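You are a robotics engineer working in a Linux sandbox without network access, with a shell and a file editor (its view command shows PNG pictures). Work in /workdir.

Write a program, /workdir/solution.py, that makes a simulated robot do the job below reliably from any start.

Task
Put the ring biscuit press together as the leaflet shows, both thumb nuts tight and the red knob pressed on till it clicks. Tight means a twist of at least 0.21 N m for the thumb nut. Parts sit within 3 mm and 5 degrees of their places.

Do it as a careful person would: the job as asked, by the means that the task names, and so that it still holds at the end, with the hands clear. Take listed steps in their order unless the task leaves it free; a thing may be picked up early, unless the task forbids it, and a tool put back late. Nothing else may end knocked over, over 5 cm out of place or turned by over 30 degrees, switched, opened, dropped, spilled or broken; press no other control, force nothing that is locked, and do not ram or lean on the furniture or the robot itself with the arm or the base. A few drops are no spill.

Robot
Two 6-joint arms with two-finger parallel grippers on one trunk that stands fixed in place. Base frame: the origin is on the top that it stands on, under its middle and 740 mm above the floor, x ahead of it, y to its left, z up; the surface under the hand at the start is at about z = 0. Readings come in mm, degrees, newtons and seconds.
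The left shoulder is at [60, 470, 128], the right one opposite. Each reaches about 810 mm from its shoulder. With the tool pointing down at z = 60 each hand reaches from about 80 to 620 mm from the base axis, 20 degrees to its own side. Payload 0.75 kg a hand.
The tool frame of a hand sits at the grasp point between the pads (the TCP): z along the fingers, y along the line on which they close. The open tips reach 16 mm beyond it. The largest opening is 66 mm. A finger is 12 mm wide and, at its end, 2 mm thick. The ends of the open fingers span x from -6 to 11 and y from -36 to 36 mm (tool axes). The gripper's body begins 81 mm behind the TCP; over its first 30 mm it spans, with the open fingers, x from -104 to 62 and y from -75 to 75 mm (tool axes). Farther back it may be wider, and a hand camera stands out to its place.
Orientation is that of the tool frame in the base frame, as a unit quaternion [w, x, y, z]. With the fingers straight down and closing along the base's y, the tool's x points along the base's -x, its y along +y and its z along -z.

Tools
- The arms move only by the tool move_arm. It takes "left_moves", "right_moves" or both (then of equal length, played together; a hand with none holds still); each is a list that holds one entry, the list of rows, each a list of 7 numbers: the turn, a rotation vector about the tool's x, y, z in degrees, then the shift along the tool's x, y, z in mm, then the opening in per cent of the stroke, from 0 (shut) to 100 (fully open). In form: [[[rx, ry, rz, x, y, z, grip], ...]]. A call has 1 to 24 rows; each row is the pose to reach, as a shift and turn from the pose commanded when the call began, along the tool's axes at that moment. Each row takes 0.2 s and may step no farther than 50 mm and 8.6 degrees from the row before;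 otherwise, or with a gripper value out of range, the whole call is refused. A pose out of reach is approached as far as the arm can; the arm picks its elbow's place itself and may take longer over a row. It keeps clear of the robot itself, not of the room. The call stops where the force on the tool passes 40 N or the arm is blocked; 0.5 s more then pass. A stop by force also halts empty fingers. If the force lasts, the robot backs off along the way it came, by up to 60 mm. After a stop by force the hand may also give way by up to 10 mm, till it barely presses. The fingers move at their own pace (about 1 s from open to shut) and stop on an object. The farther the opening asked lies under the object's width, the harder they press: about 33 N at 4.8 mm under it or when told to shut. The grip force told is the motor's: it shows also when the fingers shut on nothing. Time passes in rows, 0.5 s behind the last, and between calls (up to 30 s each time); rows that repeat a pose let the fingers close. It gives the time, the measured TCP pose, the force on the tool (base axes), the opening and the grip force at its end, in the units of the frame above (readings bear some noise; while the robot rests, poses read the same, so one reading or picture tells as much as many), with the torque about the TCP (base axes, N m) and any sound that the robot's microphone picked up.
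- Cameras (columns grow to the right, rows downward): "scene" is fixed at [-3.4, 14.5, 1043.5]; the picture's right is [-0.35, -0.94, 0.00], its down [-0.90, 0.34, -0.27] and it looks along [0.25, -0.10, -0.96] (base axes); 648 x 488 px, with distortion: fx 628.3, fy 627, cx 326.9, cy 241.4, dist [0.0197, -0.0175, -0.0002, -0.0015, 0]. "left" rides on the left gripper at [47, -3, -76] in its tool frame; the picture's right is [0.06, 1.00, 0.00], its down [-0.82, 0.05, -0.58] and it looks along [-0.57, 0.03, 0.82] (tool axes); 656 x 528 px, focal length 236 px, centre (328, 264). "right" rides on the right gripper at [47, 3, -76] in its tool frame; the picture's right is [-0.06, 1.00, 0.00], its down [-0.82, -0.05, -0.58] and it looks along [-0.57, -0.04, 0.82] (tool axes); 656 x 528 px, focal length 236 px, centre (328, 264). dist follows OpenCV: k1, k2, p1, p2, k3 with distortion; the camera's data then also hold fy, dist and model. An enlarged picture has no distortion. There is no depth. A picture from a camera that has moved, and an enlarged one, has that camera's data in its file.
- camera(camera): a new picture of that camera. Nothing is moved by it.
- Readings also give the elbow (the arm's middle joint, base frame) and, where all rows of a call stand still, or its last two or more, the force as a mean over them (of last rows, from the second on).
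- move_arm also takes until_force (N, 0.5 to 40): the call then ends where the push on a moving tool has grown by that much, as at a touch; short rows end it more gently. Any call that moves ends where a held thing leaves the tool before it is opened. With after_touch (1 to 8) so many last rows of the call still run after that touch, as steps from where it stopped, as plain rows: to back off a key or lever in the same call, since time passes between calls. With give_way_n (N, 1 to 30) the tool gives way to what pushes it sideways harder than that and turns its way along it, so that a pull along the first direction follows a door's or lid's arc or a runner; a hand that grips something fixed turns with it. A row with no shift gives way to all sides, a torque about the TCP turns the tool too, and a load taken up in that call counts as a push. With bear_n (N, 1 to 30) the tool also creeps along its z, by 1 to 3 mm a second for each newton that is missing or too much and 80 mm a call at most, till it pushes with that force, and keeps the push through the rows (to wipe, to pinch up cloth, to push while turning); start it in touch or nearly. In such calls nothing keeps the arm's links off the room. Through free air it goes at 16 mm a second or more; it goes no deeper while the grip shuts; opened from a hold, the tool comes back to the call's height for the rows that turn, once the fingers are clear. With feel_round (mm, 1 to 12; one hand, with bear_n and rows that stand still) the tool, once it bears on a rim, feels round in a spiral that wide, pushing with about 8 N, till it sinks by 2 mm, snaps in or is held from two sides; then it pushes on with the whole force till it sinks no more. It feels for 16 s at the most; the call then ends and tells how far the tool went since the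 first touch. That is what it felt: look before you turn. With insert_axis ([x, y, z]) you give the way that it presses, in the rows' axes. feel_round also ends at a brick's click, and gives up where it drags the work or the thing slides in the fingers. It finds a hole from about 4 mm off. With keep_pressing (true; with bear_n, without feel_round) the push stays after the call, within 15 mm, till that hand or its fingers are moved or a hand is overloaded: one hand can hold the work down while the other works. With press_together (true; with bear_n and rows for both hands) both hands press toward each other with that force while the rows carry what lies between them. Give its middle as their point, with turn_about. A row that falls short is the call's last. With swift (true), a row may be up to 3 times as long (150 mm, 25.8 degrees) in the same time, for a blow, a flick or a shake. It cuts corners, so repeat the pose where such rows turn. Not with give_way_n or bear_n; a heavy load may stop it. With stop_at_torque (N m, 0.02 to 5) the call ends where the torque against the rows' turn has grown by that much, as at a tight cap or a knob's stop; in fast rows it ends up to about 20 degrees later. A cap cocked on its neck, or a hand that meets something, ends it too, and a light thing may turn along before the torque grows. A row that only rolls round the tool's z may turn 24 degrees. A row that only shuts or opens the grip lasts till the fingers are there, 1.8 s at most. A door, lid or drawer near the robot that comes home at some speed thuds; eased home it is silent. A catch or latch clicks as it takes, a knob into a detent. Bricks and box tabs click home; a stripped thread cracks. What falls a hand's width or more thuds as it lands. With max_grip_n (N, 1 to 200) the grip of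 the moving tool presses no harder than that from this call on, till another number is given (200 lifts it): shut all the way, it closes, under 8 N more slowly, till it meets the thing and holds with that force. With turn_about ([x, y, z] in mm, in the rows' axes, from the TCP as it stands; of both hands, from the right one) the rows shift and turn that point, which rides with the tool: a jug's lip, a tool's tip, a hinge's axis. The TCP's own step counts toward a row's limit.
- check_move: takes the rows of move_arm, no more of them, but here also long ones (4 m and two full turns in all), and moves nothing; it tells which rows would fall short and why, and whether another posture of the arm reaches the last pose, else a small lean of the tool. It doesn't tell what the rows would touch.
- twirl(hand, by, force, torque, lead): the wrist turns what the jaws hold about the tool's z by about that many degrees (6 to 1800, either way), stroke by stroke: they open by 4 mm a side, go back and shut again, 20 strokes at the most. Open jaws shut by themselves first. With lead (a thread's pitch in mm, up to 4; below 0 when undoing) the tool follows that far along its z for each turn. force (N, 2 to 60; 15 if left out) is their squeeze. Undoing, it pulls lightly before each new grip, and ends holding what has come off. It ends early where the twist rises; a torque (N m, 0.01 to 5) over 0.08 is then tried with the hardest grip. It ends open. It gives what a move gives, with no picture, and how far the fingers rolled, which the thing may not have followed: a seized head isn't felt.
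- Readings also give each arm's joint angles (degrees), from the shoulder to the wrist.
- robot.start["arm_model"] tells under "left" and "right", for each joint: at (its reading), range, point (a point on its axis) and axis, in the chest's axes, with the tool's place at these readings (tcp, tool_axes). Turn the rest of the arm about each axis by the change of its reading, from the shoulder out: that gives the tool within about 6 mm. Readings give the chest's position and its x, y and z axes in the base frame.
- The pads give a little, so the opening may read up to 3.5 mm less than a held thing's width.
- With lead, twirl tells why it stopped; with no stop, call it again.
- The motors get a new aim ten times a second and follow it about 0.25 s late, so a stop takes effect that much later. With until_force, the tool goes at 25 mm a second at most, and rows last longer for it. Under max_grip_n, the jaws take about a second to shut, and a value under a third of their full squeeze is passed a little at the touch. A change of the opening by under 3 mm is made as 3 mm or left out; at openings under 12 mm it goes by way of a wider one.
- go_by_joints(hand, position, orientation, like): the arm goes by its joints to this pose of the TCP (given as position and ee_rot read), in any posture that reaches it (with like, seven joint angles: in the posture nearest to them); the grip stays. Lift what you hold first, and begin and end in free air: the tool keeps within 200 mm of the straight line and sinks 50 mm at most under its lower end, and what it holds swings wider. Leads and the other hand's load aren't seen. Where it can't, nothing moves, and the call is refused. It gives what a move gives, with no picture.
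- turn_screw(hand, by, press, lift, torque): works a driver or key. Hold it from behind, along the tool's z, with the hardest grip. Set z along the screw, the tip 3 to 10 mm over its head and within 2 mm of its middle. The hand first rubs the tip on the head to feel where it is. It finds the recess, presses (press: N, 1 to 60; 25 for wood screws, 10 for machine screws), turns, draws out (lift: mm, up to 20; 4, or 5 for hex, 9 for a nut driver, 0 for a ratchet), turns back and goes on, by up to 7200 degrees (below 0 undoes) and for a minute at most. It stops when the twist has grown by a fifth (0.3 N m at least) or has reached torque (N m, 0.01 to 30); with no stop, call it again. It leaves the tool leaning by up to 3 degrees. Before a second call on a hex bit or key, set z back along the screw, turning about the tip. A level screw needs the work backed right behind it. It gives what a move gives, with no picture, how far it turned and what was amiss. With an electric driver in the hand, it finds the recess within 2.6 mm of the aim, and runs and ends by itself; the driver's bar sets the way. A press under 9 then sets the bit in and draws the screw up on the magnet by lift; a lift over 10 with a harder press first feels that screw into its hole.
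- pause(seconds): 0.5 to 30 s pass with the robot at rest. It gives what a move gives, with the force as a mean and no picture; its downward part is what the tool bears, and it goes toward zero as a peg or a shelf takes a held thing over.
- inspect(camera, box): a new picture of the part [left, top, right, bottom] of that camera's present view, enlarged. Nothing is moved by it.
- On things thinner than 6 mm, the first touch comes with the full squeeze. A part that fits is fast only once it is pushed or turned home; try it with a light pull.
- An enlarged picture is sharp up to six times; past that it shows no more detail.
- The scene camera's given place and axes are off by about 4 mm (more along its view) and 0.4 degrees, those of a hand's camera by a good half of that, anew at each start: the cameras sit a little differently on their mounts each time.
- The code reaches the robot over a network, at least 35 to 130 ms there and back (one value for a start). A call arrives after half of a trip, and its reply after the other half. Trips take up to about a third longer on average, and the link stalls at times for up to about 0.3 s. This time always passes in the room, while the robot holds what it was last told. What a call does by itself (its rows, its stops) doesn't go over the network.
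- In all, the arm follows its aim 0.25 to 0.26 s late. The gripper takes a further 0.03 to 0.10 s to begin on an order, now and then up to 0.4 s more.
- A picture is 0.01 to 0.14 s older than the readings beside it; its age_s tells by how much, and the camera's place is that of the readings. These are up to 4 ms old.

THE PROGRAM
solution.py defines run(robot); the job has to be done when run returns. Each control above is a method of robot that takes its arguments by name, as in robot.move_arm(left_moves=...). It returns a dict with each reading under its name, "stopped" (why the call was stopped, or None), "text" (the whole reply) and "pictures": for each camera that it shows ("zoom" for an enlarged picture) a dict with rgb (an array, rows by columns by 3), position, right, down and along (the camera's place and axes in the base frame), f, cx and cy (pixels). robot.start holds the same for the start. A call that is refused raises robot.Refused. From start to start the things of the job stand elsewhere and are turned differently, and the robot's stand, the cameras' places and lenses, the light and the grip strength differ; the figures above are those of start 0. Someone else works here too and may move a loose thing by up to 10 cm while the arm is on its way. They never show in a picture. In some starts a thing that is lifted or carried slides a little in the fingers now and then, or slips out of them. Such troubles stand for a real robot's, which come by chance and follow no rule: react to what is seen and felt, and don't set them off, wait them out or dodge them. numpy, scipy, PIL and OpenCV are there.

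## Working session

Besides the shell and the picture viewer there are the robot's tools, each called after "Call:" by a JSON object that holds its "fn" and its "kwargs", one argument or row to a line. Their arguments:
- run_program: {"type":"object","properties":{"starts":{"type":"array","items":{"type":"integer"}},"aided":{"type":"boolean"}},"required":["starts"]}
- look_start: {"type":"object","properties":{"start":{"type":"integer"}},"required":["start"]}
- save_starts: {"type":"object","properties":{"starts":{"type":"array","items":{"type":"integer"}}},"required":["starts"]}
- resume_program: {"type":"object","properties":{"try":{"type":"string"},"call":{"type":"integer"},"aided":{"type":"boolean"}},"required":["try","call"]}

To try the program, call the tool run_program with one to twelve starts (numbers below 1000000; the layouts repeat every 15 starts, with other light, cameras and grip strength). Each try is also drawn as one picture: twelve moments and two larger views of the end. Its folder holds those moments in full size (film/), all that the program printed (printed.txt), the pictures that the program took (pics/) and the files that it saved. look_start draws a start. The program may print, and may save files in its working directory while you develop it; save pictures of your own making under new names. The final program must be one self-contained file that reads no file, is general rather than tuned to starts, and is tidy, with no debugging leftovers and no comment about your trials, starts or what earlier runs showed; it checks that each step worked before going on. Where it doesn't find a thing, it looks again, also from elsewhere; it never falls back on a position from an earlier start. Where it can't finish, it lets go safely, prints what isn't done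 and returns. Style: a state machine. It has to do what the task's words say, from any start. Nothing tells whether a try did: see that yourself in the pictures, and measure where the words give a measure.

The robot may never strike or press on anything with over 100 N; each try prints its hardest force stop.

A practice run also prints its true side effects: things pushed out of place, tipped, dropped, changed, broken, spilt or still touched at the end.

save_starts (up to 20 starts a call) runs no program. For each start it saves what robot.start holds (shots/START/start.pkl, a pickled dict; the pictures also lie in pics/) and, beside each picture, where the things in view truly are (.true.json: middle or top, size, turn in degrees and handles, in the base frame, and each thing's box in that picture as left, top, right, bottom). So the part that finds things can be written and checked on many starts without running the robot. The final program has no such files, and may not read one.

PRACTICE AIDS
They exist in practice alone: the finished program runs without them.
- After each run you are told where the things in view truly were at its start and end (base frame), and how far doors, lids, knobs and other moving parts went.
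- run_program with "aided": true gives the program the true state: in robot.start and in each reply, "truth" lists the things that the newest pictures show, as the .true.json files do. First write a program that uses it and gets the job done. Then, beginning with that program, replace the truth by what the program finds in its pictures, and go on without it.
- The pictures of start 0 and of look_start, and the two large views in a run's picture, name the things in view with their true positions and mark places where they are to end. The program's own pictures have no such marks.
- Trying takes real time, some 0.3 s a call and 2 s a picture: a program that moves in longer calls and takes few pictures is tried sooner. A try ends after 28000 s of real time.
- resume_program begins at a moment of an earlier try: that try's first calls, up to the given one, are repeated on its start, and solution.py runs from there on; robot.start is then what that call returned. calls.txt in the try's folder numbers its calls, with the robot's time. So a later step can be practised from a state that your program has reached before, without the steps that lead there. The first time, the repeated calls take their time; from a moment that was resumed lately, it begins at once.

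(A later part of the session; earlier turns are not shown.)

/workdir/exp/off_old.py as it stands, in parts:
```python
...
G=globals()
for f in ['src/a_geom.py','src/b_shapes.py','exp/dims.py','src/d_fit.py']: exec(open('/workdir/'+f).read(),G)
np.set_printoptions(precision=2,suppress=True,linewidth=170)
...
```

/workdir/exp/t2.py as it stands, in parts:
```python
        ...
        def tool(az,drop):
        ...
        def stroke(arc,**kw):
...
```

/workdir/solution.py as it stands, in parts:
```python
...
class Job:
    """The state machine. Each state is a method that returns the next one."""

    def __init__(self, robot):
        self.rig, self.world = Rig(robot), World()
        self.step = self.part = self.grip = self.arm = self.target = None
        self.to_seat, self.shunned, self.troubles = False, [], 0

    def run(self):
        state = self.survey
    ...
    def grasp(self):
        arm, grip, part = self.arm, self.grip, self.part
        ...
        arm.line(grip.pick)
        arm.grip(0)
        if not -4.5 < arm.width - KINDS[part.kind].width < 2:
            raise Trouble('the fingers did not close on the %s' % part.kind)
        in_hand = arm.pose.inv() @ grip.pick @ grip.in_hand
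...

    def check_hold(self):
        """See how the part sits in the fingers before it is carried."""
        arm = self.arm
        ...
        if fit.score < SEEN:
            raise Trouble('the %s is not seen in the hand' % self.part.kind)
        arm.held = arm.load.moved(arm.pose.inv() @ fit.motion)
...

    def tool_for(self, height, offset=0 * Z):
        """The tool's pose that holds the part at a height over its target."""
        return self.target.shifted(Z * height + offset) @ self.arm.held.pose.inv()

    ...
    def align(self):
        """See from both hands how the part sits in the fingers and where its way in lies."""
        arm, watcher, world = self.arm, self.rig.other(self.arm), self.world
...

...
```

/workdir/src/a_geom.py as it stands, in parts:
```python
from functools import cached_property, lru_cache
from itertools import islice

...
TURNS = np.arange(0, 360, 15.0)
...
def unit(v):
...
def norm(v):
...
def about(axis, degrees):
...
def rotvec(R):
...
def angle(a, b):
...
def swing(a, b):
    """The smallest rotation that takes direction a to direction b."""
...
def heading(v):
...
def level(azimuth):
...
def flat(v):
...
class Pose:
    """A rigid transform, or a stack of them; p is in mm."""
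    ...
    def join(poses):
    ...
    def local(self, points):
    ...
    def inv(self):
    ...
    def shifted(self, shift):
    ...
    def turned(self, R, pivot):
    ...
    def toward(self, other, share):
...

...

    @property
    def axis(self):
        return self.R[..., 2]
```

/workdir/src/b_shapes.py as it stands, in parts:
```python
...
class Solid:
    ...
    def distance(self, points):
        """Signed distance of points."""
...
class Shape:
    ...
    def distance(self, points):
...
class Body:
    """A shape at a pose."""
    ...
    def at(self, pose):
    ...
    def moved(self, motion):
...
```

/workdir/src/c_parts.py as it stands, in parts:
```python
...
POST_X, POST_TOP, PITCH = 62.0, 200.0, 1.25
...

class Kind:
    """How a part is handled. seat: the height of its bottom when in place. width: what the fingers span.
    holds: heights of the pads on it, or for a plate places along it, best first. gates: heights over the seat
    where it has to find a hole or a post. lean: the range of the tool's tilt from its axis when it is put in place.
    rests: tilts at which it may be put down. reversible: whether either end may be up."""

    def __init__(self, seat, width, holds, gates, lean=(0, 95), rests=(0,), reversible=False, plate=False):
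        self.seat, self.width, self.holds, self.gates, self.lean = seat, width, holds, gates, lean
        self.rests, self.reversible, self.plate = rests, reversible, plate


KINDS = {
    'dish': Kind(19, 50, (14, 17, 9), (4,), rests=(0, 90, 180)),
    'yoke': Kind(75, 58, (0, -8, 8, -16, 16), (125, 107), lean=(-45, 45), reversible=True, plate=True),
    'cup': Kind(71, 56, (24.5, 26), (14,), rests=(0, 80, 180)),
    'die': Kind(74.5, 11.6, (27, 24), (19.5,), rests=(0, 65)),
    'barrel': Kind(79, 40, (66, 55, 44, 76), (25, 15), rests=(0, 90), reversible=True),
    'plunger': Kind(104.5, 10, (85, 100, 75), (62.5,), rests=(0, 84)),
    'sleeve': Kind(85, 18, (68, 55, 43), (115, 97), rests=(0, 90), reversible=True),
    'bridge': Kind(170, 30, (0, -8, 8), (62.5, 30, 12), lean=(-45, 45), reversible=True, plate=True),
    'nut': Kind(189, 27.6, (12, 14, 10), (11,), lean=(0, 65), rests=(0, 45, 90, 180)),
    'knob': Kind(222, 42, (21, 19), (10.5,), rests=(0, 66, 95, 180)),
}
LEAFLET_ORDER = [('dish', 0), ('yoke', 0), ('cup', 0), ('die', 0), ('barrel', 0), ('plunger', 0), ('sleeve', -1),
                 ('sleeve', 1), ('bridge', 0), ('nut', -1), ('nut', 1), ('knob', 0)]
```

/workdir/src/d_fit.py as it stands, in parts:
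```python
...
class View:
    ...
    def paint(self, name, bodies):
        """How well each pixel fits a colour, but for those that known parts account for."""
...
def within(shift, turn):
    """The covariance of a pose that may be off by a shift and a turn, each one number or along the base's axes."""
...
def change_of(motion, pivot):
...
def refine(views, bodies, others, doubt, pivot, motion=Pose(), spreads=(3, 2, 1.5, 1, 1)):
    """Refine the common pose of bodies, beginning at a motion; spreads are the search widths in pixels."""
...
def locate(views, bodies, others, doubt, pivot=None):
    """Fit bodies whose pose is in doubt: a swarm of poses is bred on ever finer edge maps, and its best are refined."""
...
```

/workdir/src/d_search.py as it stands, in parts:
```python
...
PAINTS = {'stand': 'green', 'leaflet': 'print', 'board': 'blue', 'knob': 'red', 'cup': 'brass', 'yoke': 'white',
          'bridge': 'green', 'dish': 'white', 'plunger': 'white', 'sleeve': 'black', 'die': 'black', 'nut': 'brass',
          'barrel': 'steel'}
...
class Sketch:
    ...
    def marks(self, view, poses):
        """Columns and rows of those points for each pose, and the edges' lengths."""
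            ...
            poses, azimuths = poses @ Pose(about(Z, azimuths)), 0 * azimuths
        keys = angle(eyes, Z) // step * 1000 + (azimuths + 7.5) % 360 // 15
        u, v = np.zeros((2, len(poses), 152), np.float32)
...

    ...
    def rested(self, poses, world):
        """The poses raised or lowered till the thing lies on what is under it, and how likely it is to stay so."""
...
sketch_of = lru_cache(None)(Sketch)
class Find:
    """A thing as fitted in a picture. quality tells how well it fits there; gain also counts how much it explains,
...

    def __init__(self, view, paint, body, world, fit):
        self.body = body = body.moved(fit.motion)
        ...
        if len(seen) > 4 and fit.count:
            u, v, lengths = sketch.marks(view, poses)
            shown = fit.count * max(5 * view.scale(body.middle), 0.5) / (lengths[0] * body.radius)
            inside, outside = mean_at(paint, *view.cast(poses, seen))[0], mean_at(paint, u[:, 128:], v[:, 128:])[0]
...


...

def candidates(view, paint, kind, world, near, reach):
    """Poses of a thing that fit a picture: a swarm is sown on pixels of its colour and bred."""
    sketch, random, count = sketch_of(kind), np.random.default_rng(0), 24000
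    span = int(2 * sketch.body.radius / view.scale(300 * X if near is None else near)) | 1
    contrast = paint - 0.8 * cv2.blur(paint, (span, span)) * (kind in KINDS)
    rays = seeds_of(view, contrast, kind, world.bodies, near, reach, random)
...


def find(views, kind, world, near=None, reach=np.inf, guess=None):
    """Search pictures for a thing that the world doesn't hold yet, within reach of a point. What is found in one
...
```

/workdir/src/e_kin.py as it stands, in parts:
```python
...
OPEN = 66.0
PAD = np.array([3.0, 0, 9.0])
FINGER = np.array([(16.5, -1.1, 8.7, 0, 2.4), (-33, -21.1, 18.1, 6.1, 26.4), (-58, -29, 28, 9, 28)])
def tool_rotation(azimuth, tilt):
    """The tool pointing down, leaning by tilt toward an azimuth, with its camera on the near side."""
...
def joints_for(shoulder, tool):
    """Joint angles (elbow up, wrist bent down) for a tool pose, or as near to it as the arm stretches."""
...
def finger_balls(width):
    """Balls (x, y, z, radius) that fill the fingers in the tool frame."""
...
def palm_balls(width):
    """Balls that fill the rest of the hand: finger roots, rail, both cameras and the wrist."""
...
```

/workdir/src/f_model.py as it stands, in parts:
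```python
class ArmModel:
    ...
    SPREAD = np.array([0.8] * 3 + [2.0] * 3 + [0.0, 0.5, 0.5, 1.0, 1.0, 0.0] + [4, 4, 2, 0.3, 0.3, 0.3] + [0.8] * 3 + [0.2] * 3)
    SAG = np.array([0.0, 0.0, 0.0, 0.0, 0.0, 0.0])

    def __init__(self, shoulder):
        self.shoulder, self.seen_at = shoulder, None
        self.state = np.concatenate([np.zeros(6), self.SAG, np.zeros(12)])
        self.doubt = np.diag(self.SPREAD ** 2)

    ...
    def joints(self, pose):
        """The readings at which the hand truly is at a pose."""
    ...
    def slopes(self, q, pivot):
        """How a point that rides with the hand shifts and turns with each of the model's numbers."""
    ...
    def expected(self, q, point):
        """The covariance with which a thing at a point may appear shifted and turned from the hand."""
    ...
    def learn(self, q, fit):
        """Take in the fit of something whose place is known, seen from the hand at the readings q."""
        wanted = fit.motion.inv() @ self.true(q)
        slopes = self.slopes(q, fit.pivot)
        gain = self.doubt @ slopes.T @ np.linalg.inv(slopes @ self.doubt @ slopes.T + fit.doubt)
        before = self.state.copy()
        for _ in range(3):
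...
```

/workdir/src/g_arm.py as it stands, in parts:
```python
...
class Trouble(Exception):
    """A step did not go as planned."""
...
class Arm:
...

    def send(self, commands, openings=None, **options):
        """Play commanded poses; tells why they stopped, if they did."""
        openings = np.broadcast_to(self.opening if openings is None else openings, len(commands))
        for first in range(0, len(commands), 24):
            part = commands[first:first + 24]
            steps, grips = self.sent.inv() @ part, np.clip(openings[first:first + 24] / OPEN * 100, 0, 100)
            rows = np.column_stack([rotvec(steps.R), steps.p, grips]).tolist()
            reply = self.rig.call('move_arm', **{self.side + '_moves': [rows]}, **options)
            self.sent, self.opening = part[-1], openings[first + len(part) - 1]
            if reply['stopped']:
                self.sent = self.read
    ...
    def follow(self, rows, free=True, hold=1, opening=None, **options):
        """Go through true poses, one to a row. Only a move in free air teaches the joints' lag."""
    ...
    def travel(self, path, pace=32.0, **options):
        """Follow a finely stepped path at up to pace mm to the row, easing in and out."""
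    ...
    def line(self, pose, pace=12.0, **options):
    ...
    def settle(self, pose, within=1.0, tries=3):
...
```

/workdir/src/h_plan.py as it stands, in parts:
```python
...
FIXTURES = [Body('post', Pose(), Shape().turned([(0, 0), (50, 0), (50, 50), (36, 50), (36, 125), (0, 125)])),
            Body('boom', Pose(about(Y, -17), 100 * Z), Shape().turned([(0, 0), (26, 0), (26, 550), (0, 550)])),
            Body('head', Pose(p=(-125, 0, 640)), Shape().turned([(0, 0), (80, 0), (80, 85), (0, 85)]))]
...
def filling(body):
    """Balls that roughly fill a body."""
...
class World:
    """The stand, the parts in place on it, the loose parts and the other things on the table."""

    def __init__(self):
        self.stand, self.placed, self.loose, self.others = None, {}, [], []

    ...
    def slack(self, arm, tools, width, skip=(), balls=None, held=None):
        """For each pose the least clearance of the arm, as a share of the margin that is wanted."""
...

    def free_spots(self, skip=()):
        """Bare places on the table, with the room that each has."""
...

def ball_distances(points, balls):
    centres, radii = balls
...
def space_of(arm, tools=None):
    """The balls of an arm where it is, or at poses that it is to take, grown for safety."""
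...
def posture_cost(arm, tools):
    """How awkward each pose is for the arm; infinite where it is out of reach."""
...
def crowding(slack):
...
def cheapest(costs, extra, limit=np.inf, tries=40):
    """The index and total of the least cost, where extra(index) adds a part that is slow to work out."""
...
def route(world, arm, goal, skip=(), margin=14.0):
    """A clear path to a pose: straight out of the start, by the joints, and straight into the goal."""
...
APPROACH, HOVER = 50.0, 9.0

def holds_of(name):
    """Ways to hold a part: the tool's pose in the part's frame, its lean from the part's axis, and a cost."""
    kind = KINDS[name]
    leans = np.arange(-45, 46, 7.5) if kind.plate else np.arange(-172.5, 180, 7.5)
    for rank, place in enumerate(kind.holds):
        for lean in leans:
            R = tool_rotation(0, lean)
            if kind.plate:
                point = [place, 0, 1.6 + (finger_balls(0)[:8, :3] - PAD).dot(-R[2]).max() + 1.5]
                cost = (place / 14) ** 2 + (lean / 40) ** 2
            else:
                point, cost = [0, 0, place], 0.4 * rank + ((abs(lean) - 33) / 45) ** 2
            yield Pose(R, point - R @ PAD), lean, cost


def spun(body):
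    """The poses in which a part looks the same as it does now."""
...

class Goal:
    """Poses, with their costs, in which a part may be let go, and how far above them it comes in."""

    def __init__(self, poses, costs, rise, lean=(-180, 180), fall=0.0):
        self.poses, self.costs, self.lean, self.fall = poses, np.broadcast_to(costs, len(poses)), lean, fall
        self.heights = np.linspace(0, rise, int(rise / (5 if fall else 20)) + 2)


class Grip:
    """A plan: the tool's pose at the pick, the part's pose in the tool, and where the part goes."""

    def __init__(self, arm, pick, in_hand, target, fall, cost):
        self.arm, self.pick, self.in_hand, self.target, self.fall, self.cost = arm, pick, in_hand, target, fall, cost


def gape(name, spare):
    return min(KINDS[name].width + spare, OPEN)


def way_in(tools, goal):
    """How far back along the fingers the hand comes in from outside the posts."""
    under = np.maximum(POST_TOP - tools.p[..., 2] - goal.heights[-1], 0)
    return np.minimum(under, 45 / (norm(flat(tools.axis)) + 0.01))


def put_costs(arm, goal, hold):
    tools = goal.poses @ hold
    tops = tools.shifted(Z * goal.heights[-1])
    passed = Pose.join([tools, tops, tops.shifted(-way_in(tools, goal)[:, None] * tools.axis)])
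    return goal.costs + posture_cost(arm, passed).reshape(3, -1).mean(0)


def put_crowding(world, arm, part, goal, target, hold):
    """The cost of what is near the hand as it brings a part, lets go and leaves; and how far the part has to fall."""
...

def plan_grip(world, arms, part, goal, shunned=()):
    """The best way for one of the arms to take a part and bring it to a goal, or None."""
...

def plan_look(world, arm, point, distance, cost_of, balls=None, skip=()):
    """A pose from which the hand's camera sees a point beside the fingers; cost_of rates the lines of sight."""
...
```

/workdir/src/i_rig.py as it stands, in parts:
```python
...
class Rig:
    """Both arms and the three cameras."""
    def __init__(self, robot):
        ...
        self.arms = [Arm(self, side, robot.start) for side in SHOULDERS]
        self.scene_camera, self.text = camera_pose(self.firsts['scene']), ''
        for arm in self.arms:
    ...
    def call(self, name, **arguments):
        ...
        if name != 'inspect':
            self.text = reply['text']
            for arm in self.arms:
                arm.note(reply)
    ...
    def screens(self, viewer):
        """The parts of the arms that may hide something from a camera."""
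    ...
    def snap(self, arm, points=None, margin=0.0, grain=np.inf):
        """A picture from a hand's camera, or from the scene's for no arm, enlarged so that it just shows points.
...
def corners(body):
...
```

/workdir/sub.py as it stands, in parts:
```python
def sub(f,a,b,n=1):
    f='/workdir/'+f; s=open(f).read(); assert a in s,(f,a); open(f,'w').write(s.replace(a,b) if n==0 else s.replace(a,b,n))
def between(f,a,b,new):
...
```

```bash
cd /workdir && export OMP_NUM_THREADS=1 OPENBLAS_NUM_THREADS=1 && cp -r src src_v1 && python - <<'E'
from sub import *
# ---- arm: row guard, sounds
sub('src/g_arm.py',"""        openings = np.broadcast_to(self.opening if openings is None else openings, len(commands))
        for first in range(0, len(commands), 24):
            part = commands[first:first + 24]
            steps, grips = self.sent.inv() @ part, np.clip(openings[first:first + 24] / OPEN * 100, 0, 100)
            rows = np.column_stack([rotvec(steps.R), steps.p, grips]).tolist()
            reply = self.rig.call('move_arm', **{self.side + '_moves': [rows]}, **options)
            self.sent, self.opening = part[-1], openings[first + len(part) - 1]
""","""        self.opening = self.opening if opening is None else opening
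        before = Pose.join([self.sent, commands])[:-1]
        shifts, turns = before.gap(commands)
        counts = np.maximum(shifts / 49, turns / 8.4) // (3 if options.get('swift') else 1) + 1
        commands = Pose.join([before[i].toward(commands[i], np.arange(1, count + 1) / count)
                              for i, count in enumerate(counts)])
        for first in range(0, len(commands), 24):
            part = commands[first:first + 24]
            steps, grips = self.sent.inv() @ part, np.full(len(part), min(self.opening / OPEN, 1) * 100)
            rows = np.column_stack([rotvec(steps.R), steps.p, grips]).tolist()
            reply = self.rig.call('move_arm', **{self.side + '_moves': [rows]}, **options)
            self.sent = part[-1]
""")
sub('src/g_arm.py',"def send(self, commands, openings=None, **options):","def send(self, commands, opening=None, **options):")
sub('src/g_arm.py',"""    def send(self""","""    @property
    def holding(self):
        return self.held is not None and self.spans(self.held.kind)

    def spans(self, kind):
        \"\"\"Whether the fingers are as far apart as a part is wide.\"\"\"
        return -4.5 < self.width - KINDS[kind].width < 2.5

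    def send(self""")
sub('src/i_rig.py',"""            self.text = reply['text']
""","""            self.sounds += str(reply.get('heard') or '')
""")
sub('src/i_rig.py',"self.scene_camera, self.text =","self.scene_camera, self.sounds =")
# ---- model: a pushed stand
sub('src/f_model.py',"""        gain = self.doubt @ slopes.T @ np.linalg.inv(slopes @ self.doubt @ slopes.T + fit.doubt)
""","""        error = change_of(fit.motion.inv(), fit.pivot)
        if error @ np.linalg.solve(slopes @ self.doubt @ slopes.T + fit.doubt, error) > 30:
            self.doubt[12:18, 12:18] += within(norm(error[:3]) * (X + Y + 0.2 * Z) + 3 * abs(error[5]), error[5] * Z)
        gain = self.doubt @ slopes.T @ np.linalg.inv(slopes @ self.doubt @ slopes.T + fit.doubt)
""")
sub('src/f_model.py','''"""Take in the fit of something whose place is known, seen from the hand at the readings q."""''',
'''"""Take in the fit of the stand, seen from the hand at the readings q. A fit that is far from what was expected
        means that the stand has been nudged; the arm's mounting then follows it."""''')
sub('src/f_model.py',"""    SAG = np.array([0.0, 0.0, 0.0, 0.0, 0.0, 0.0])
""","")
sub('src/f_model.py',"np.concatenate([np.zeros(6), self.SAG, np.zeros(12)])","np.zeros(24)")
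# ---- search: guess by locate, ghosts, confirm
between('src/d_search.py',"def find(views",None,'''def weigh(views, body, world, doubt, first=None):
    """Fit a body in each picture, or in each but that of a first Find. Gives the best Find, with the gain of all."""
    finds = [first if first and view is first.view else Find(view, body, world, locate([view], [body], world.bodies, doubt))
             for view in views]
    best, total = max(finds, key=lambda each: each.gain), sum(each.gain for each in finds)
    best.gain = total * 0.4 ** sum(ghost.kind == body.kind and norm(ghost.middle - body.middle) < 25
                                   for ghost in world.ghosts)
    return best


def find(views, kind, world, near=None, reach=np.inf):
    """Search pictures for a thing that the world doesn't hold yet, within reach of a point. What is found in one
    picture is tried in the others. Gives a Find, or None."""
    doubt, finds = within((4, 4, 3), 5 if kind in KINDS else (0.4, 0.4, 3)), []
    for view in views:
        fits = [(body, refine([view], [body], world.bodies, doubt, body.middle, spreads=(2.5, 1.5, 1)))
                for body in candidates(view, kind, world, near, reach)]
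        found = sorted((Find(view, body, world, fit) for body, fit in fits), key=lambda each: -each.gain)
        for first in found[:3]:
            if first.gain > 0 and not any(alike(first.body, each.body) for each in finds):
                finds.append(weigh(views, first.body, world, doubt, first))
    return max((each for each in finds if each.gain > 0), key=lambda each: each.gain, default=None)


def alike(body, other):
    return norm(body.middle - other.middle) < 6 and angle(body.pose.axis, other.pose.axis) < 8


''')
sub('src/d_search.py',"def __init__(self, view, paint, body, world, fit):","def __init__(self, view, body, world, fit):")
sub('src/d_search.py',"            u, v, lengths = sketch.marks(view, poses)\n            shown","            paint, (u, v, lengths) = view.paint(PAINTS[body.kind], world.bodies), sketch.marks(view, poses)\n            shown")
sub('src/d_search.py',"def candidates(view, paint, kind,","def candidates(view, kind,")
sub('src/d_search.py',"    sketch, random, count = sketch_of(kind), np.random.default_rng(0), 24000\n","    sketch, random, count = sketch_of(kind), np.random.default_rng(0), 24000\n    paint = view.paint(PAINTS[kind], world.bodies)\n")
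sub('src/d_search.py',"        keys = angle(eyes, Z) // step * 1000 + (azimuths + 7.5) % 360 // 15","        keys = angle(eyes, Z) // step * 1000 + (azimuths + 7.5) % 360 // 15")
sub('src/h_plan.py',"self.stand, self.placed, self.loose, self.others = None, {}, [], []","self.stand, self.placed, self.loose, self.others, self.ghosts = None, {}, [], [], []")
sub('src/h_plan.py','''"""The stand, the parts in place on it, the loose parts and the other things on the table."""''','''"""The stand, the parts in place on it, the loose parts and the other things on the table.
    Ghosts are parts that a closer look did not bear out."""''')
between('src/h_plan.py',"    def free_spots","def ball_distances",'''    def free_spots(self, part):
        """A few bare places on the table where a part is in nobody's way, best first."""
        spots = np.array([(x, y, 4.0) for x in range(90, 500, 15) for y in range(-400, 401, 15)])
        room = np.min([body.distance(spots) + 20 * (body.kind == 'board') for body in self.bodies + FIXTURES
                       if body is not part], 0)
        costs = np.maximum(part.radius + 45 - room, 0) / 5 + np.maximum(200 - norm(spots - self.stand.pose.p), 0) / 15
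        costs += norm(spots - part.middle) / 150 + np.maximum(np.abs(spots[:, 1]) - 330, 0) / 20
        costs[room < part.shape.high[0] + 28] = np.inf
        chosen = []
        while np.isfinite(costs.min()) and len(chosen) < 4:
            chosen.append(flat(spots[np.argmin(costs)]))
            costs[norm(spots - chosen[-1]) < 90] = np.inf
        return chosen

    def on_stand(self, body):
        """Whether a loose part lies where the press is to be built."""
        points = self.stand.pose.local(filling(body)[:, :3])
        return np.any((np.abs(points[:, 0]) < 95) & (np.abs(points[:, 1]) < 48))


''')
between('src/h_plan.py',"def holds_of","def spun",'''def holds_of(name):
    """Ways to hold a part: the tool's pose in the part's frame, its lean from the part's axis, and a cost."""
    kind = KINDS[name]
    for lean in np.arange(-45, 46, 7.5) if kind.plate else np.arange(-172.5, 180, 7.5):
        R = tool_rotation(0, lean)
        for rank, place in enumerate(kind.holds):
            if kind.plate:
                point = [place, 0, 4.3 + (finger_balls(0)[:8, :3] - PAD).dot(-R[2]).max()]
                yield Pose(R, point - R @ PAD), lean, (place / 14) ** 2 + (lean / 40) ** 2
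            else:
                for short in (0, 3) if 50 < abs(lean) < 130 else (0,):
                    cost = 0.4 * rank + ((abs(lean) - 33) / 45) ** 2 + short / 4
                    yield Pose(R, Z * place - R @ (PAD + Z * short)), lean, cost


''')
between('src/h_plan.py',"class Goal","def gape",'''class Goal:
    """Poses in which a part may be let go, how far above them it comes in, and how far it may fall at most."""

    def __init__(self, poses, rise, lean=(-180, 180), fall=0.0, seat=False):
        self.poses, self.lean, self.fall, self.seat = poses, lean, fall, seat
        self.heights = np.linspace(0, rise, int(rise / (5 if fall else 20)) + 2)


def seat_goal(world, step):
    name, side = step
    kind = KINDS[name]
    poses = world.stand.pose @ Pose(about(Z, TURNS[::12] if kind.plate else TURNS), (side * POST_X, 0, kind.seat))
    return Goal(poses, kind.gates[0] + HOVER, kind.lean, kind.fall, seat=True)


def table_goals(world, part):
    """Goals on the table, those first that leave the part upright."""
    sketch = sketch_of(part.kind)
    for tilt in KINDS[part.kind].rests:
        for spot in world.free_spots(part):
            R = np.concatenate([about(Z, TURNS) @ about(Y, tilt) @ about(Z, spin) for spin in (0, 180)[:1 + (tilt > 0)]])
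            yield Goal(sketch.rested(Pose(R, spot - R @ part.centre), world)[0], 40.0)


class Grip:
    """A plan: the tool's pose at the pick, the part's pose in the tool, and where the part goes."""

    def __init__(self, arm, part, pick, in_hand, goal, target, cost):
        self.arm, self.part, self.pick, self.in_hand = arm, part, pick, in_hand
        self.goal, self.target, self.cost = goal, target, cost


''')
sub('src/h_plan.py',"""def way_in(tools, goal):
    \"\"\"How far back along the fingers the hand comes in from outside the posts.\"\"\"
    under = np.maximum(POST_TOP - tools.p[..., 2] - goal.heights[-1], 0)""","""def way_in(tools, goal):
    \"\"\"How far back along the fingers the hand comes in from outside the posts.\"\"\"
    under = np.maximum(POST_TOP - tools.p[..., 2] - goal.heights[-1], 0) * goal.seat""")
sub('src/h_plan.py',"return goal.costs + posture_cost(arm, passed)","return posture_cost(arm, passed)")
between('src/h_plan.py',"def plan_grip","def plan_look",'''def pick_crowding(world, arm, part, tool):
    shifts = np.vstack([np.outer([0, 15, 30, APPROACH], -tool.axis), np.outer([20, APPROACH], Z)])
    return crowding(world.slack(arm, tool.shifted(shifts), gape(part.kind, 16), [part])).max()


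def plan_put(world, arm, part, goal, hold, limit=np.inf):
    """The best of a goal's poses for a part that is held in a certain way, and its cost; or None."""
    index, cost = cheapest(put_costs(arm, goal, hold),
                           lambda i: put_crowding(world, arm, part, goal, goal.poses[i], hold)[0], limit)
    return None if index is None else (goal.poses[index], cost)


def plan_grip(world, arms, part, goal, shunned=()):
    """The best way for one of the arms to take a part and bring it to a goal, or None."""
    kind, poses, options = KINDS[part.kind], spun(part), []
    bare, palm, fingers = part.at(Pose()), palm_balls(kind.width), finger_balls(kind.width + 3)
    arms = [arm for arm in arms if norm(part.middle - arm.shoulder) < 760]
    for hold, lean, cost in holds_of(part.kind):
        if not goal.lean[0] <= lean <= goal.lean[1] or np.min(bare.distance(hold(palm[:, :3])) - palm[:, 3]) < 5 \\
                or np.min(bare.distance(hold(fingers[:, :3])) - fingers[:, 3]) < 0:
            continue
        picks = poses @ hold
        picks = picks[picks.axis[:, 2] < -0.2]
        for arm in arms if len(picks) else ():
            passed = Pose.join([picks.shifted(shift) for shift in (0 * Z, -APPROACH * picks.axis, APPROACH * Z)])
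            costs = cost + posture_cost(arm, passed).reshape(3, -1).mean(0) + 3 * picks.R[:, 2, 1] ** 2
            costs += max(-np.sign(arm.shoulder[1]) * part.middle[1], 0) / 40
            costs += sum(2.0 * (picks.gap(failed)[1] < 25) for failed in shunned)
            if np.isfinite(costs.min()):
                options.append((costs.min(), put_costs(arm, goal, hold).min(), arm, hold, picks, costs))
    best = None
    for least_pick, least_put, arm, hold, picks, costs in sorted(options, key=lambda option: option[0] + option[1]):
        limit = best.cost if best else np.inf
        if least_pick + least_put >= limit:
            break
        index, cost = cheapest(costs, lambda i: pick_crowding(world, arm, part, picks[i]), limit - least_put)
        put = None if index is None else plan_put(world, arm, part, goal, hold, limit - cost)
        if put:
            best = Grip(arm, part, picks[index], hold.inv(), goal, put[0], cost + put[1])
    return best


def plan_aside(world, arms, part, goal=None, shunned=()):
    """A way to put a part down elsewhere: if a goal is given, so that it can be brought there next,
    or else stands more upright than now."""
    spare, start = None, part.pose
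    for aside in table_goals(world, part):
        grip = plan_grip(world, arms, part, aside, shunned)
        if grip and goal:
            part.pose = grip.target
            onward = plan_grip(world, arms, part, goal)
            part.pose = start
            if not onward:
                spare = spare or (grip if angle(grip.target.axis, Z) < angle(start.axis, Z) - 30 else None)
                continue
        if grip:
            return grip
    return spare


class Turning:
    """A way to turn a nut: the hand swings clockwise about the post, from a first azimuth through an arc."""
    GAPE = 38.0

    def __init__(self, arm, point, lean, first=0.0, arc=0.0):
        self.arm, self.point, self.lean, self.first, self.arc = arm, point, lean, first, arc

    def tools(self, turn, drop=0.0):
        R = tool_rotation(self.first - turn, self.lean)
        return Pose(R, self.point - np.multiply.outer(drop, Z) - R @ PAD)


def plan_turning(world, arms, nut, point):
    """The longest easy swing of a hand about a nut, with the pads at a point."""
    options, turns = [], np.arange(0, 720, 7.5)
    for arm in arms:
        for lean in (0, 5, 10, 15, 20, 26, 33):
            tools = Turning(arm, point, lean).tools(turns)
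            costs = posture_cost(arm, tools)
            fine = (costs < 4.5) & (world.slack(arm, tools, Turning.GAPE, [nut]) > 1)
            steady = np.abs(np.diff(joints_for(arm.shoulder, tools), axis=0)).max(1) < 15
            run = 0
            for end, linked in enumerate(fine[1:] & fine[:-1] & steady, 1):
                run = min(run + 1, 32) if linked else 0
                if run >= 8:
                    options.append((costs[end - run:end + 1].mean() + lean / 12 + 40 / run,
                                    Turning(arm, point, lean, -turns[end - run], 7.5 * run)))
    if not options:
        raise Trouble('no way to turn the nut')
    return min(options, key=lambda option: option[0])[1]


def plan_push(world, arms, knob, top):
    """An arm and a pose for pushing down on the knob with the shut fingertips."""
    turns, tilts = [part.ravel() for part in np.meshgrid(TURNS, np.arange(0, 46, 5.0))]
    R = tool_rotation(turns, tilts)
    tools, options = Pose(R, top - R @ TIP), []
    for arm in arms:
        costs = np.maximum(posture_cost(arm, tools.shifted(25 * Z)), posture_cost(arm, tools)) + (tilts / 25) ** 2
        index, cost = cheapest(costs + norm(arm.pose.p - top) / 300,
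                               lambda i: crowding(world.slack(arm, tools[i:i + 1], 0, [knob]))[0])
        if index is not None:
            options.append((cost, arm, tools[index]))
    if not options:
        raise Trouble('no way to push on the knob')
    return min(options, key=lambda option: option[0])[1:]


''')
sub('src/e_kin.py',"PAD = np.array([3.0, 0, 9.0])","PAD, TIP = np.array([3.0, 0, 9.0]), np.array([3.8, 0, 16.5])")
between('src/c_parts.py',"class Kind","LEAFLET_ORDER",'''class Kind:
    """How a part is handled. seat: the height of its bottom when it is put in place. width: what the fingers span.
    holds: heights of the pads on it, or for a plate places along it, best first. gates: heights over the seat
    where it has to find a hole or a post. lean: the range of the tool's tilt from its axis when it is put in place.
    rests: tilts at which it may be put down. fall: how far it may slide down the posts by itself."""

    def __init__(self, seat, width, holds, gates, lean=(0, 100), rests=(0,), fall=0.0, reversible=False, plate=False):
        self.seat, self.width, self.holds, self.gates, self.lean = seat, width, holds, gates, lean
        self.rests, self.fall, self.reversible, self.plate = rests, fall, reversible, plate


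KINDS = {
    'dish': Kind(19, 50, (14, 17, 9), (4,), rests=(0, 90)),
    'yoke': Kind(75, 58, (0, -8, 8, -16, 16), (125, 107), (-45, 45), fall=70, reversible=True, plate=True),
    'cup': Kind(71, 56, (24.5, 26, 19), (14,), rests=(0, 72)),
    'die': Kind(74.5, 11.6, (27, 24), (19.5,), rests=(0, 61)),
    'barrel': Kind(79, 40, (66, 55, 44, 76), (25, 15), rests=(0, 90), reversible=True),
    'plunger': Kind(104.5, 10, (85, 100, 75), (62.5,), rests=(0, 96)),
    'sleeve': Kind(85, 18, (68, 55, 43), (115, 97), rests=(0, 90), reversible=True),
    'bridge': Kind(170, 30, (0, -8, 8), (62.5, 30, 12), (-45, 45), reversible=True, plate=True),
    'nut': Kind(189, 27.6, (12, 14, 10), (11,), (0, 70), rests=(0, 90)),
    'knob': Kind(222, 42, (21, 19), (10.5,), (0, 120), rests=(0, 95)),
}
NUT_TRAVEL = 7.0
''')
E
cat > src/x_job.py <<'E'
# ---------------------------------------------------------------- the job

STOCK = [('leaflet', 1), ('board', 2), ('knob', 1), ('cup', 1), ('yoke', 1), ('bridge', 1), ('dish', 1), ('plunger', 1),
         ('sleeve', 2), ('die', 1), ('nut', 2), ('barrel', 1)]
STATIONS = [(300, 250), (470, 280), (140, 170), (280, 480), (400, 40)]
RECEIVERS = {'cup': 'yoke', 'die': 'cup', 'barrel': 'cup', 'plunger': 'barrel', 'bridge': 'plunger', 'knob': 'plunger'}
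SEEN = 0.42
FREE_TURN = NUT_TRAVEL / PITCH * 360 + 60
TIGHT = 0.21 + 0.07
FAULTS = (Trouble, ValueError, IndexError, np.linalg.LinAlgError, cv2.error)


def box(xs, ys, zs=(0, 60)):
    return np.array([(x, y, z) for x in xs for y in ys for z in zs], float)


class Job:
    """The state machine. Each state is a method that returns the next one."""

    def __init__(self, robot):
        self.rig, self.world = Rig(robot), World()
        self.done, self.troubles, self.shunned, self.stations = [], Counter(), [], []
        self.step, self.picks, self.turned = LEAFLET_ORDER[0], Counter(), Counter()
        self.arm = self.grip = self.target = self.turning = None
        self.fall, self.gates, self.attempts, self.twists = 0.0, [], 0, []

    def run(self):
        state = self.rise
        while state:
            try:
                state = state()
            except FAULTS as trouble:
                print('Trouble at the %s: %s' % (self.step[0], trouble))
                self.troubles[self.step] += 1
                state = self.recover if self.troubles[self.step] <= 6 else self.finish

    # ------------------------------------------------------------ moving and looking

    def go(self, arm, pose, skip=()):
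        stopped = arm.travel(route(self.world, arm, pose, skip))
        if stopped or (arm.held and not arm.holding):
            raise Trouble('the %s arm: %s' % (arm.side, stopped or 'what it held is gone'))

    def park(self, arm):
        side = np.sign(arm.shoulder[1])
        pose = Pose(tool_rotation(-80 * side, 20), (290, 420 * side, 300))
        if max(arm.pose.gap(pose)) > 25:
            self.go(arm, pose)

    def park_both(self):
        """Park the higher hand first; a hand that finds no way out is first drawn back and up a little."""
        for arm in sorted(self.rig.arms, key=lambda arm: -arm.pose.p[2]):
            try:
                self.park(arm)
            except Trouble:
                arm.line(arm.pose.shifted(30 * Z - 30 * arm.pose.axis))
        for arm in self.rig.arms:
            self.park(arm)

    def make_room(self, worker, poses, point=None):
        """Bring the idle hand out of the working hand's way, and if it can to where it sees a point from the side."""
        arm, busy = self.rig.other(worker), space_of(worker, Pose.join([worker.pose, *poses]))
        ahead = unit(flat(poses[-1].axis) + 0.3 * flat(-poses[-1].R[:, 0]))
        clear = self.world.slack(arm, Pose.join([arm.pose]), OPEN, balls=busy)[0] > 2

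        def cost_of(sights):
            return 4 * (unit(flat(sights)) @ ahead) ** 2 + ((angle(sights, -Z) - 65) / 20) ** 2

        if point is not None:
            camera = self.rig.camera(arm)
            across, down, depth = camera.local(point)
            if clear and cost_of(point - camera.p) < 1.5 and -0.9 < down / depth < -0.2 and abs(across / depth) < 0.6 \
                    and 0 < depth < 400:
                return
            with suppress(Trouble):
                return self.go(arm, plan_look(self.world, arm, point, 270, cost_of, busy))
        if not clear:
            self.park(arm)

    def anchor(self, arm, view, others=(), marks=()):
        """Learn from the press in a picture where the hand's camera truly was; tells whether it could."""
        press = self.world.press
        doubt = arm.model.expected(arm.q, press[0].middle)
        for leeway in (0, within((12, 12, 1), (0.3, 0.3, 4))):
            fit = locate([view], [*press, *marks], [*others, *self.world.loose], doubt + leeway)
            if fit.score > SEEN and fit.count > 60:
                arm.model.learn(arm.q, fit)
                view.camera, view.screens = self.rig.camera(arm), self.rig.screens(arm)
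                return True
        return False

    def press_views(self, point, others=()):
        """Pictures of the press round a point from both hands, as far as they see it."""
        posts = self.world.stand.pose([(-POST_X, 0, 190), (POST_X, 0, 190), (0, 0, 30)])
        arms = (self.arm, self.rig.other(self.arm))
        views = [self.rig.snap(arms[0]), self.rig.snap(arms[1], np.vstack([posts, point]), 20)]
        views = [view for arm, view in zip(arms, views) if self.anchor(arm, view, others)]
        if not views:
            raise Trouble('the stand is not seen')
        return views

    # ------------------------------------------------------------ states: finding the things

    def rise(self):
        for arm in self.rig.arms:
            arm.line(arm.pose.shifted(Z * max(300 - arm.pose.p[2], 0)), pace=25)
        return self.survey

    def survey(self):
        """Look over the table from the scene's camera and from both hands, parked at its sides."""
        rig, world = self.rig, self.world
        self.park_both()
        scene = rig.snap(None, box((20, 620), (-540, 520)), grain=0.75)
        hands = [rig.snap(arm, box((60, 560), np.sign(arm.shoulder[1]) * np.array([-60, 440])), grain=0.85)
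                 for arm in rig.arms]
        if not self.find_stand([scene]) and not world.stand and not self.find_stand(hands):
            self.stations = self.stations or list(STATIONS)
            x, y = self.stations.pop(0)
            for arm in rig.arms:
                self.go(arm, Pose(tool_rotation(0, 10), (x, np.sign(arm.shoulder[1]) * np.clip(y, 200, 420), 340)))
            if not self.find_stand([rig.snap(None, box((20, 620), (-540, 520)), grain=0.75)]):
                raise Trouble('the stand is not found')
            return self.survey
        for arm, view in zip(rig.arms, hands):
            if not self.anchor(arm, view):
                self.look_at(arm, world.stand.middle)
        self.take_stock([scene, *hands])
        self.stations = [(arm, point) for point in STATIONS for arm in rig.arms]
        return self.search

    def find_stand(self, views):
        """Find the stand, and let what is on it follow if it has been moved."""
        world = self.world
        if world.stand:
            fit = locate(views, world.press, world.loose, within((15, 15, 2), (0.3, 0.3, 5)))
            found = world.stand.moved(fit.motion) if fit.score > SEEN else None
        if not world.stand or not found:
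            best = find(views, 'stand', World())
            if not best or best.quality < 0.3:
                return False
            found = best.body
        eye, yaw = views[0].camera.p, heading(found.pose.R[:, 0])
        middle = found.pose(Z * 19)
        pose = Pose(about(Z, yaw), flat(eye + (middle - eye) * (eye[2] - 19) / (eye[2] - middle[2])))
        world.stand = world.stand or Body('stand', pose)
        if world.stand.pose.R[:, 0] @ pose.R[:, 0] < 0:
            pose = pose @ Pose(about(Z, 180))
        if max(world.stand.pose.gap(pose)) > 3:
            motion = pose @ world.stand.pose.inv()
            for body in world.press:
                body.pose = motion @ body.pose
        return True

    def look_at(self, arm, point):
        """Look down on a place from well above it."""
        pose = plan_look(self.world, arm, point, 360, lambda sights: ((angle(sights, -Z) - 25) / 20) ** 2,
                         space_of(self.rig.other(arm)))
        self.go(arm, pose)
        view = self.rig.snap(arm, point[None], 220, grain=0.85)
        self.anchor(arm, view)
        return view

    def missing(self, kind):
        return dict(STOCK)[kind] - sum(body.kind == kind for body in self.world.bodies)

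    def take_stock(self, views):
        """Forget the things that the pictures do not bear out, and search them for those that are missing."""
        world = self.world
        for kind, _ in STOCK:
            store = world.loose if kind in KINDS else world.others
            for body in [body for body in store if body.kind == kind]:
                store.remove(body)
                found = weigh(views, body, world, within((5, 5, 3), 3 if kind in KINDS else (0.4, 0.4, 2)))
                if found.gain > -0.5:
                    store.append(found.body if found.quality > 0.55 else body)
        for kind, _ in STOCK:
            for _ in range(self.missing(kind)):
                found = find(views, kind, world)
                if not found or found.gain < 0.6:
                    break
                (world.loose if kind in KINDS else world.others).append(found.body)

    def search(self):
        """As long as a thing is missing, look from one more place."""
        if not any(self.missing(kind) for kind, _ in STOCK) or not self.stations:
            return self.choose
        arm, (x, y) = self.stations.pop(0)
        with suppress(Trouble):
            self.park(self.rig.other(arm))
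            view = self.look_at(arm, np.array([x, y * np.sign(arm.shoulder[1]), 20]))
            self.take_stock([view, self.rig.snap(None, box((20, 620), (-540, 520)), grain=0.75)])
        return self.search

    # ------------------------------------------------------------ states: taking a part

    def choose(self):
        """Take up the leaflet's next step: plan to bring its part, or first to put down what hinders that."""
        world, arms = self.world, self.rig.arms
        if len(self.done) == len(LEAFLET_ORDER):
            return self.finish
        self.step = LEAFLET_ORDER[len(self.done)]
        name, goal = self.step[0], seat_goal(world, self.step)
        if self.step in world.placed:
            return {'nut': self.reach_nut, 'knob': self.press_knob}.get(name, self.tick_off)
        parts = sorted((body for body in world.loose if body.kind == name), key=lambda body: norm(body.middle - goal.poses.p[0]))
        self.picks[self.step] += 1
        if not parts or self.picks[self.step] > 14:
            raise Trouble('it is not found, or not to be had')
        near = sorted((body for body in world.loose if body.kind != name), key=lambda body: body.distance(parts[0].middle))
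        plans = [partial(plan_aside, part=body) for body in near if world.on_stand(body)]
        plans += [partial(plan_grip, part=part, goal=goal) for part in parts]
        plans += [partial(plan_aside, part=part, goal=goal) for part in parts]
        plans += [partial(plan_aside, part=body) for body in near[:2] if body.distance(parts[0].middle) < 110]
        self.grip = next(filter(None, (plan(world, arms, shunned=self.shunned) for plan in plans)), None)
        if not self.grip:
            world.loose.remove(parts[0])
            raise Trouble('no way to take it')
        self.arm = self.grip.arm
        return self.reach

    def tick_off(self):
        self.done.append(self.step)
        self.shunned = []
        return self.choose

    def reach(self):
        """Bring the open hand before the part."""
        arm, grip = self.arm, self.grip
        put, before = grip.target @ grip.in_hand.inv(), grip.pick.shifted(-APPROACH * grip.pick.axis)
        entry = put.shifted(Z * grip.goal.heights[-1])
        self.make_room(arm, [before, put, entry], (entry @ grip.in_hand).p if grip.goal.seat else None)
        arm.opening = gape(grip.part.kind, 16)
        self.shunned.append(grip.pick)
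        self.go(arm, before)
        self.shunned.pop()
        return self.inspect_part

    def inspect_part(self):
        """See the part from close by, since it may lie otherwise than it seemed, or have been moved."""
        arm, grip, world, part = self.arm, self.grip, self.world, self.grip.part
        whole, close = self.rig.snap(arm), self.rig.snap(arm, corners(part), 15)
        world.loose.remove(part)
        found = weigh([close], part, world, within((8, 8, 4), 5))
        if found.quality < 0.75:
            other = find([whole], part.kind, world, part.middle, 140)
            if other and not alike(other.body, found.body):
                other = weigh([self.rig.snap(arm, corners(other.body), 15)], other.body, world, within((3, 3, 4), 5))
                found = max(found, other, key=lambda each: each.gain - 1e3 * (each.quality < 0.35))
        if found.quality < 0.35:
            world.ghosts.append(part)
            raise Trouble('the %s is not where it seemed to be' % part.kind)
        old, part.pose = part.at(part.pose), found.body.pose
        world.loose.append(part)
        tilt = angle(old.pose.axis, part.pose.axis)
        if KINDS[part.kind].plate:
            motion = part.pose @ old.pose.inv()
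        else:
            motion = Pose(swing(old.pose.axis, part.pose.axis)).turned(np.eye(3), old.middle)
            motion = motion.shifted(part.middle - motion(old.middle))
        grip.pick = motion @ grip.pick
        sunk = max(sketch_of(part.kind).rested(Pose.join([part.pose]), world)[0].p[0, 2] - part.pose.p[2], 0)
        if tilt > 12 or old.pose.gap(motion @ old.pose)[1] > 12 or norm(part.middle - old.middle) > 22 \
                or not np.isfinite(pick_crowding(world, arm, part, grip.pick.shifted(Z * (sunk + 1)))):
            part.pose = part.pose.shifted(Z * sunk)
            return self.choose
        return self.grasp

    def grasp(self):
        arm, grip, world, part = self.arm, self.grip, self.world, self.grip.part
        self.shunned.append(grip.pick)
        arm.settle(grip.pick.shifted(-25 * grip.pick.axis), tries=1)
        arm.line(grip.pick.shifted(-3 * grip.pick.axis), pace=9)
        arm.line(grip.pick)
        arm.grip(0)
        if not arm.spans(part.kind):
            arm.grip(gape(part.kind, 16))
            arm.line(grip.pick.shifted(-APPROACH * grip.pick.axis))
            raise Trouble('the fingers did not close on the %s' % part.kind)
        planned = arm.pose.inv() @ grip.pick
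        arm.held = part.at((planned @ grip.in_hand).shifted(-Y * planned(PAD)[1]))
        world.loose.remove(part)
        if part.kind == 'sleeve' and abs(part.pose.axis[2]) > 0.99 and 48 < part.middle[2] < 56:
            world.others.append(Body('peg', Pose(p=flat(part.middle) + 6 * Z)))
        return self.lift

    def lift(self):
        """Lift the part straight up, off the posts if it is on them; under an arm's foot, draw it out first."""
        arm, load = self.arm, self.arm.load
        kind, balls = KINDS[load.kind], filling(load)
        height = APPROACH
        if self.world.on_stand(load) and load.pose.p[2] > kind.seat - 5:
            height = max(height, kind.seat + kind.gates[0] + HOVER - load.pose.p[2])
        for foot in FIXTURES[-2:]:
            overlap = 12 - np.min(foot.distance(flat(balls[:, :3]) + 50 * Z) - balls[:, 3])
            if overlap > 0:
                arm.line(arm.pose.shifted(6 * Z))
                arm.line(arm.pose.shifted(3 * Z + overlap * unit(flat(load.middle - foot.middle))))
        if arm.line(arm.pose.shifted(Z * height)) or not arm.holding:
            raise Trouble('the %s did not come up' % load.kind)
        return self.check_hold

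    def check_hold(self):
        """See how the part sits in the fingers before it is carried."""
        arm = self.arm
        self.see_load([self.rig.snap(arm, corners(arm.load), 15)])
        return self.carry

    def see_load(self, views):
        arm, load = self.arm, self.arm.load
        fits = []
        for doubt in (within(2.5, 5), within(6, 14)):
            fits.append(locate(views, [load], self.world.bodies, doubt, arm.pose(PAD)))
            if fits[0].score > 0.55:
                break
        fit = max(fits, key=lambda each: each.score)
        if fit.score < 0.36:
            raise Trouble('the %s is not seen in the hand' % load.kind)
        arm.held = load.moved(arm.pose.inv() @ fit.motion)

    # ------------------------------------------------------------ states: putting it in place

    def tool_for(self, height, offset=0 * Z):
        """The tool's pose that holds the part at a height over its target."""
        return self.target.shifted(Z * height + offset) @ self.arm.held.pose.inv()

    def height(self):
        return self.arm.load.pose.p[2] - self.target.p[2]

    def carry(self):
        arm, goal, hold = self.arm, self.grip.goal, self.arm.held.pose.inv()
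        put = plan_put(self.world, arm, arm.load, goal, hold)
        if not put:
            return self.set_aside
        self.target = put[0]
        self.fall = put_crowding(self.world, arm, arm.load, goal, self.target, hold)[1]
        self.make_room(arm, [self.tool_for(0), self.tool_for(goal.heights[-1])])
        self.go(arm, self.tool_for(goal.heights[-1] + 3))
        if not goal.seat:
            return self.put_down
        self.gates, self.attempts = list(KINDS[arm.held.kind].gates), 0
        return self.align

    def set_aside(self):
        """Find a place on the table for the part as it is held; failing that, take it back to where it was."""
        arm, grip = self.arm, self.grip
        for goal in table_goals(self.world, arm.load):
            if plan_put(self.world, arm, arm.load, goal, arm.held.pose.inv()):
                grip.goal = goal
                return self.carry
        self.target = sketch_of(arm.held.kind).rested(Pose.join([grip.pick @ arm.held.pose]), self.world)[0][0]
        self.go(arm, self.tool_for(APPROACH))
        return self.put_down

    def put_down(self):
        arm = self.arm
        with suppress(Trouble):
            self.see_load([self.rig.snap(arm, corners(arm.load), 15)])
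        arm.line(self.tool_for(7))
        arm.line(self.tool_for(-2.5), pace=4, free=False)
        self.world.loose.append(arm.load.at(Pose(arm.load.pose.R, flat(arm.load.pose.p) + Z * self.target.p[2])))
        self.let_go(-45 * arm.pose.axis)
        return self.choose

    def let_go(self, away):
        arm, name = self.arm, self.arm.held.kind
        arm.held = None
        arm.grip(gape(name, 8))
        arm.line(arm.pose.shifted(away), pace=15)

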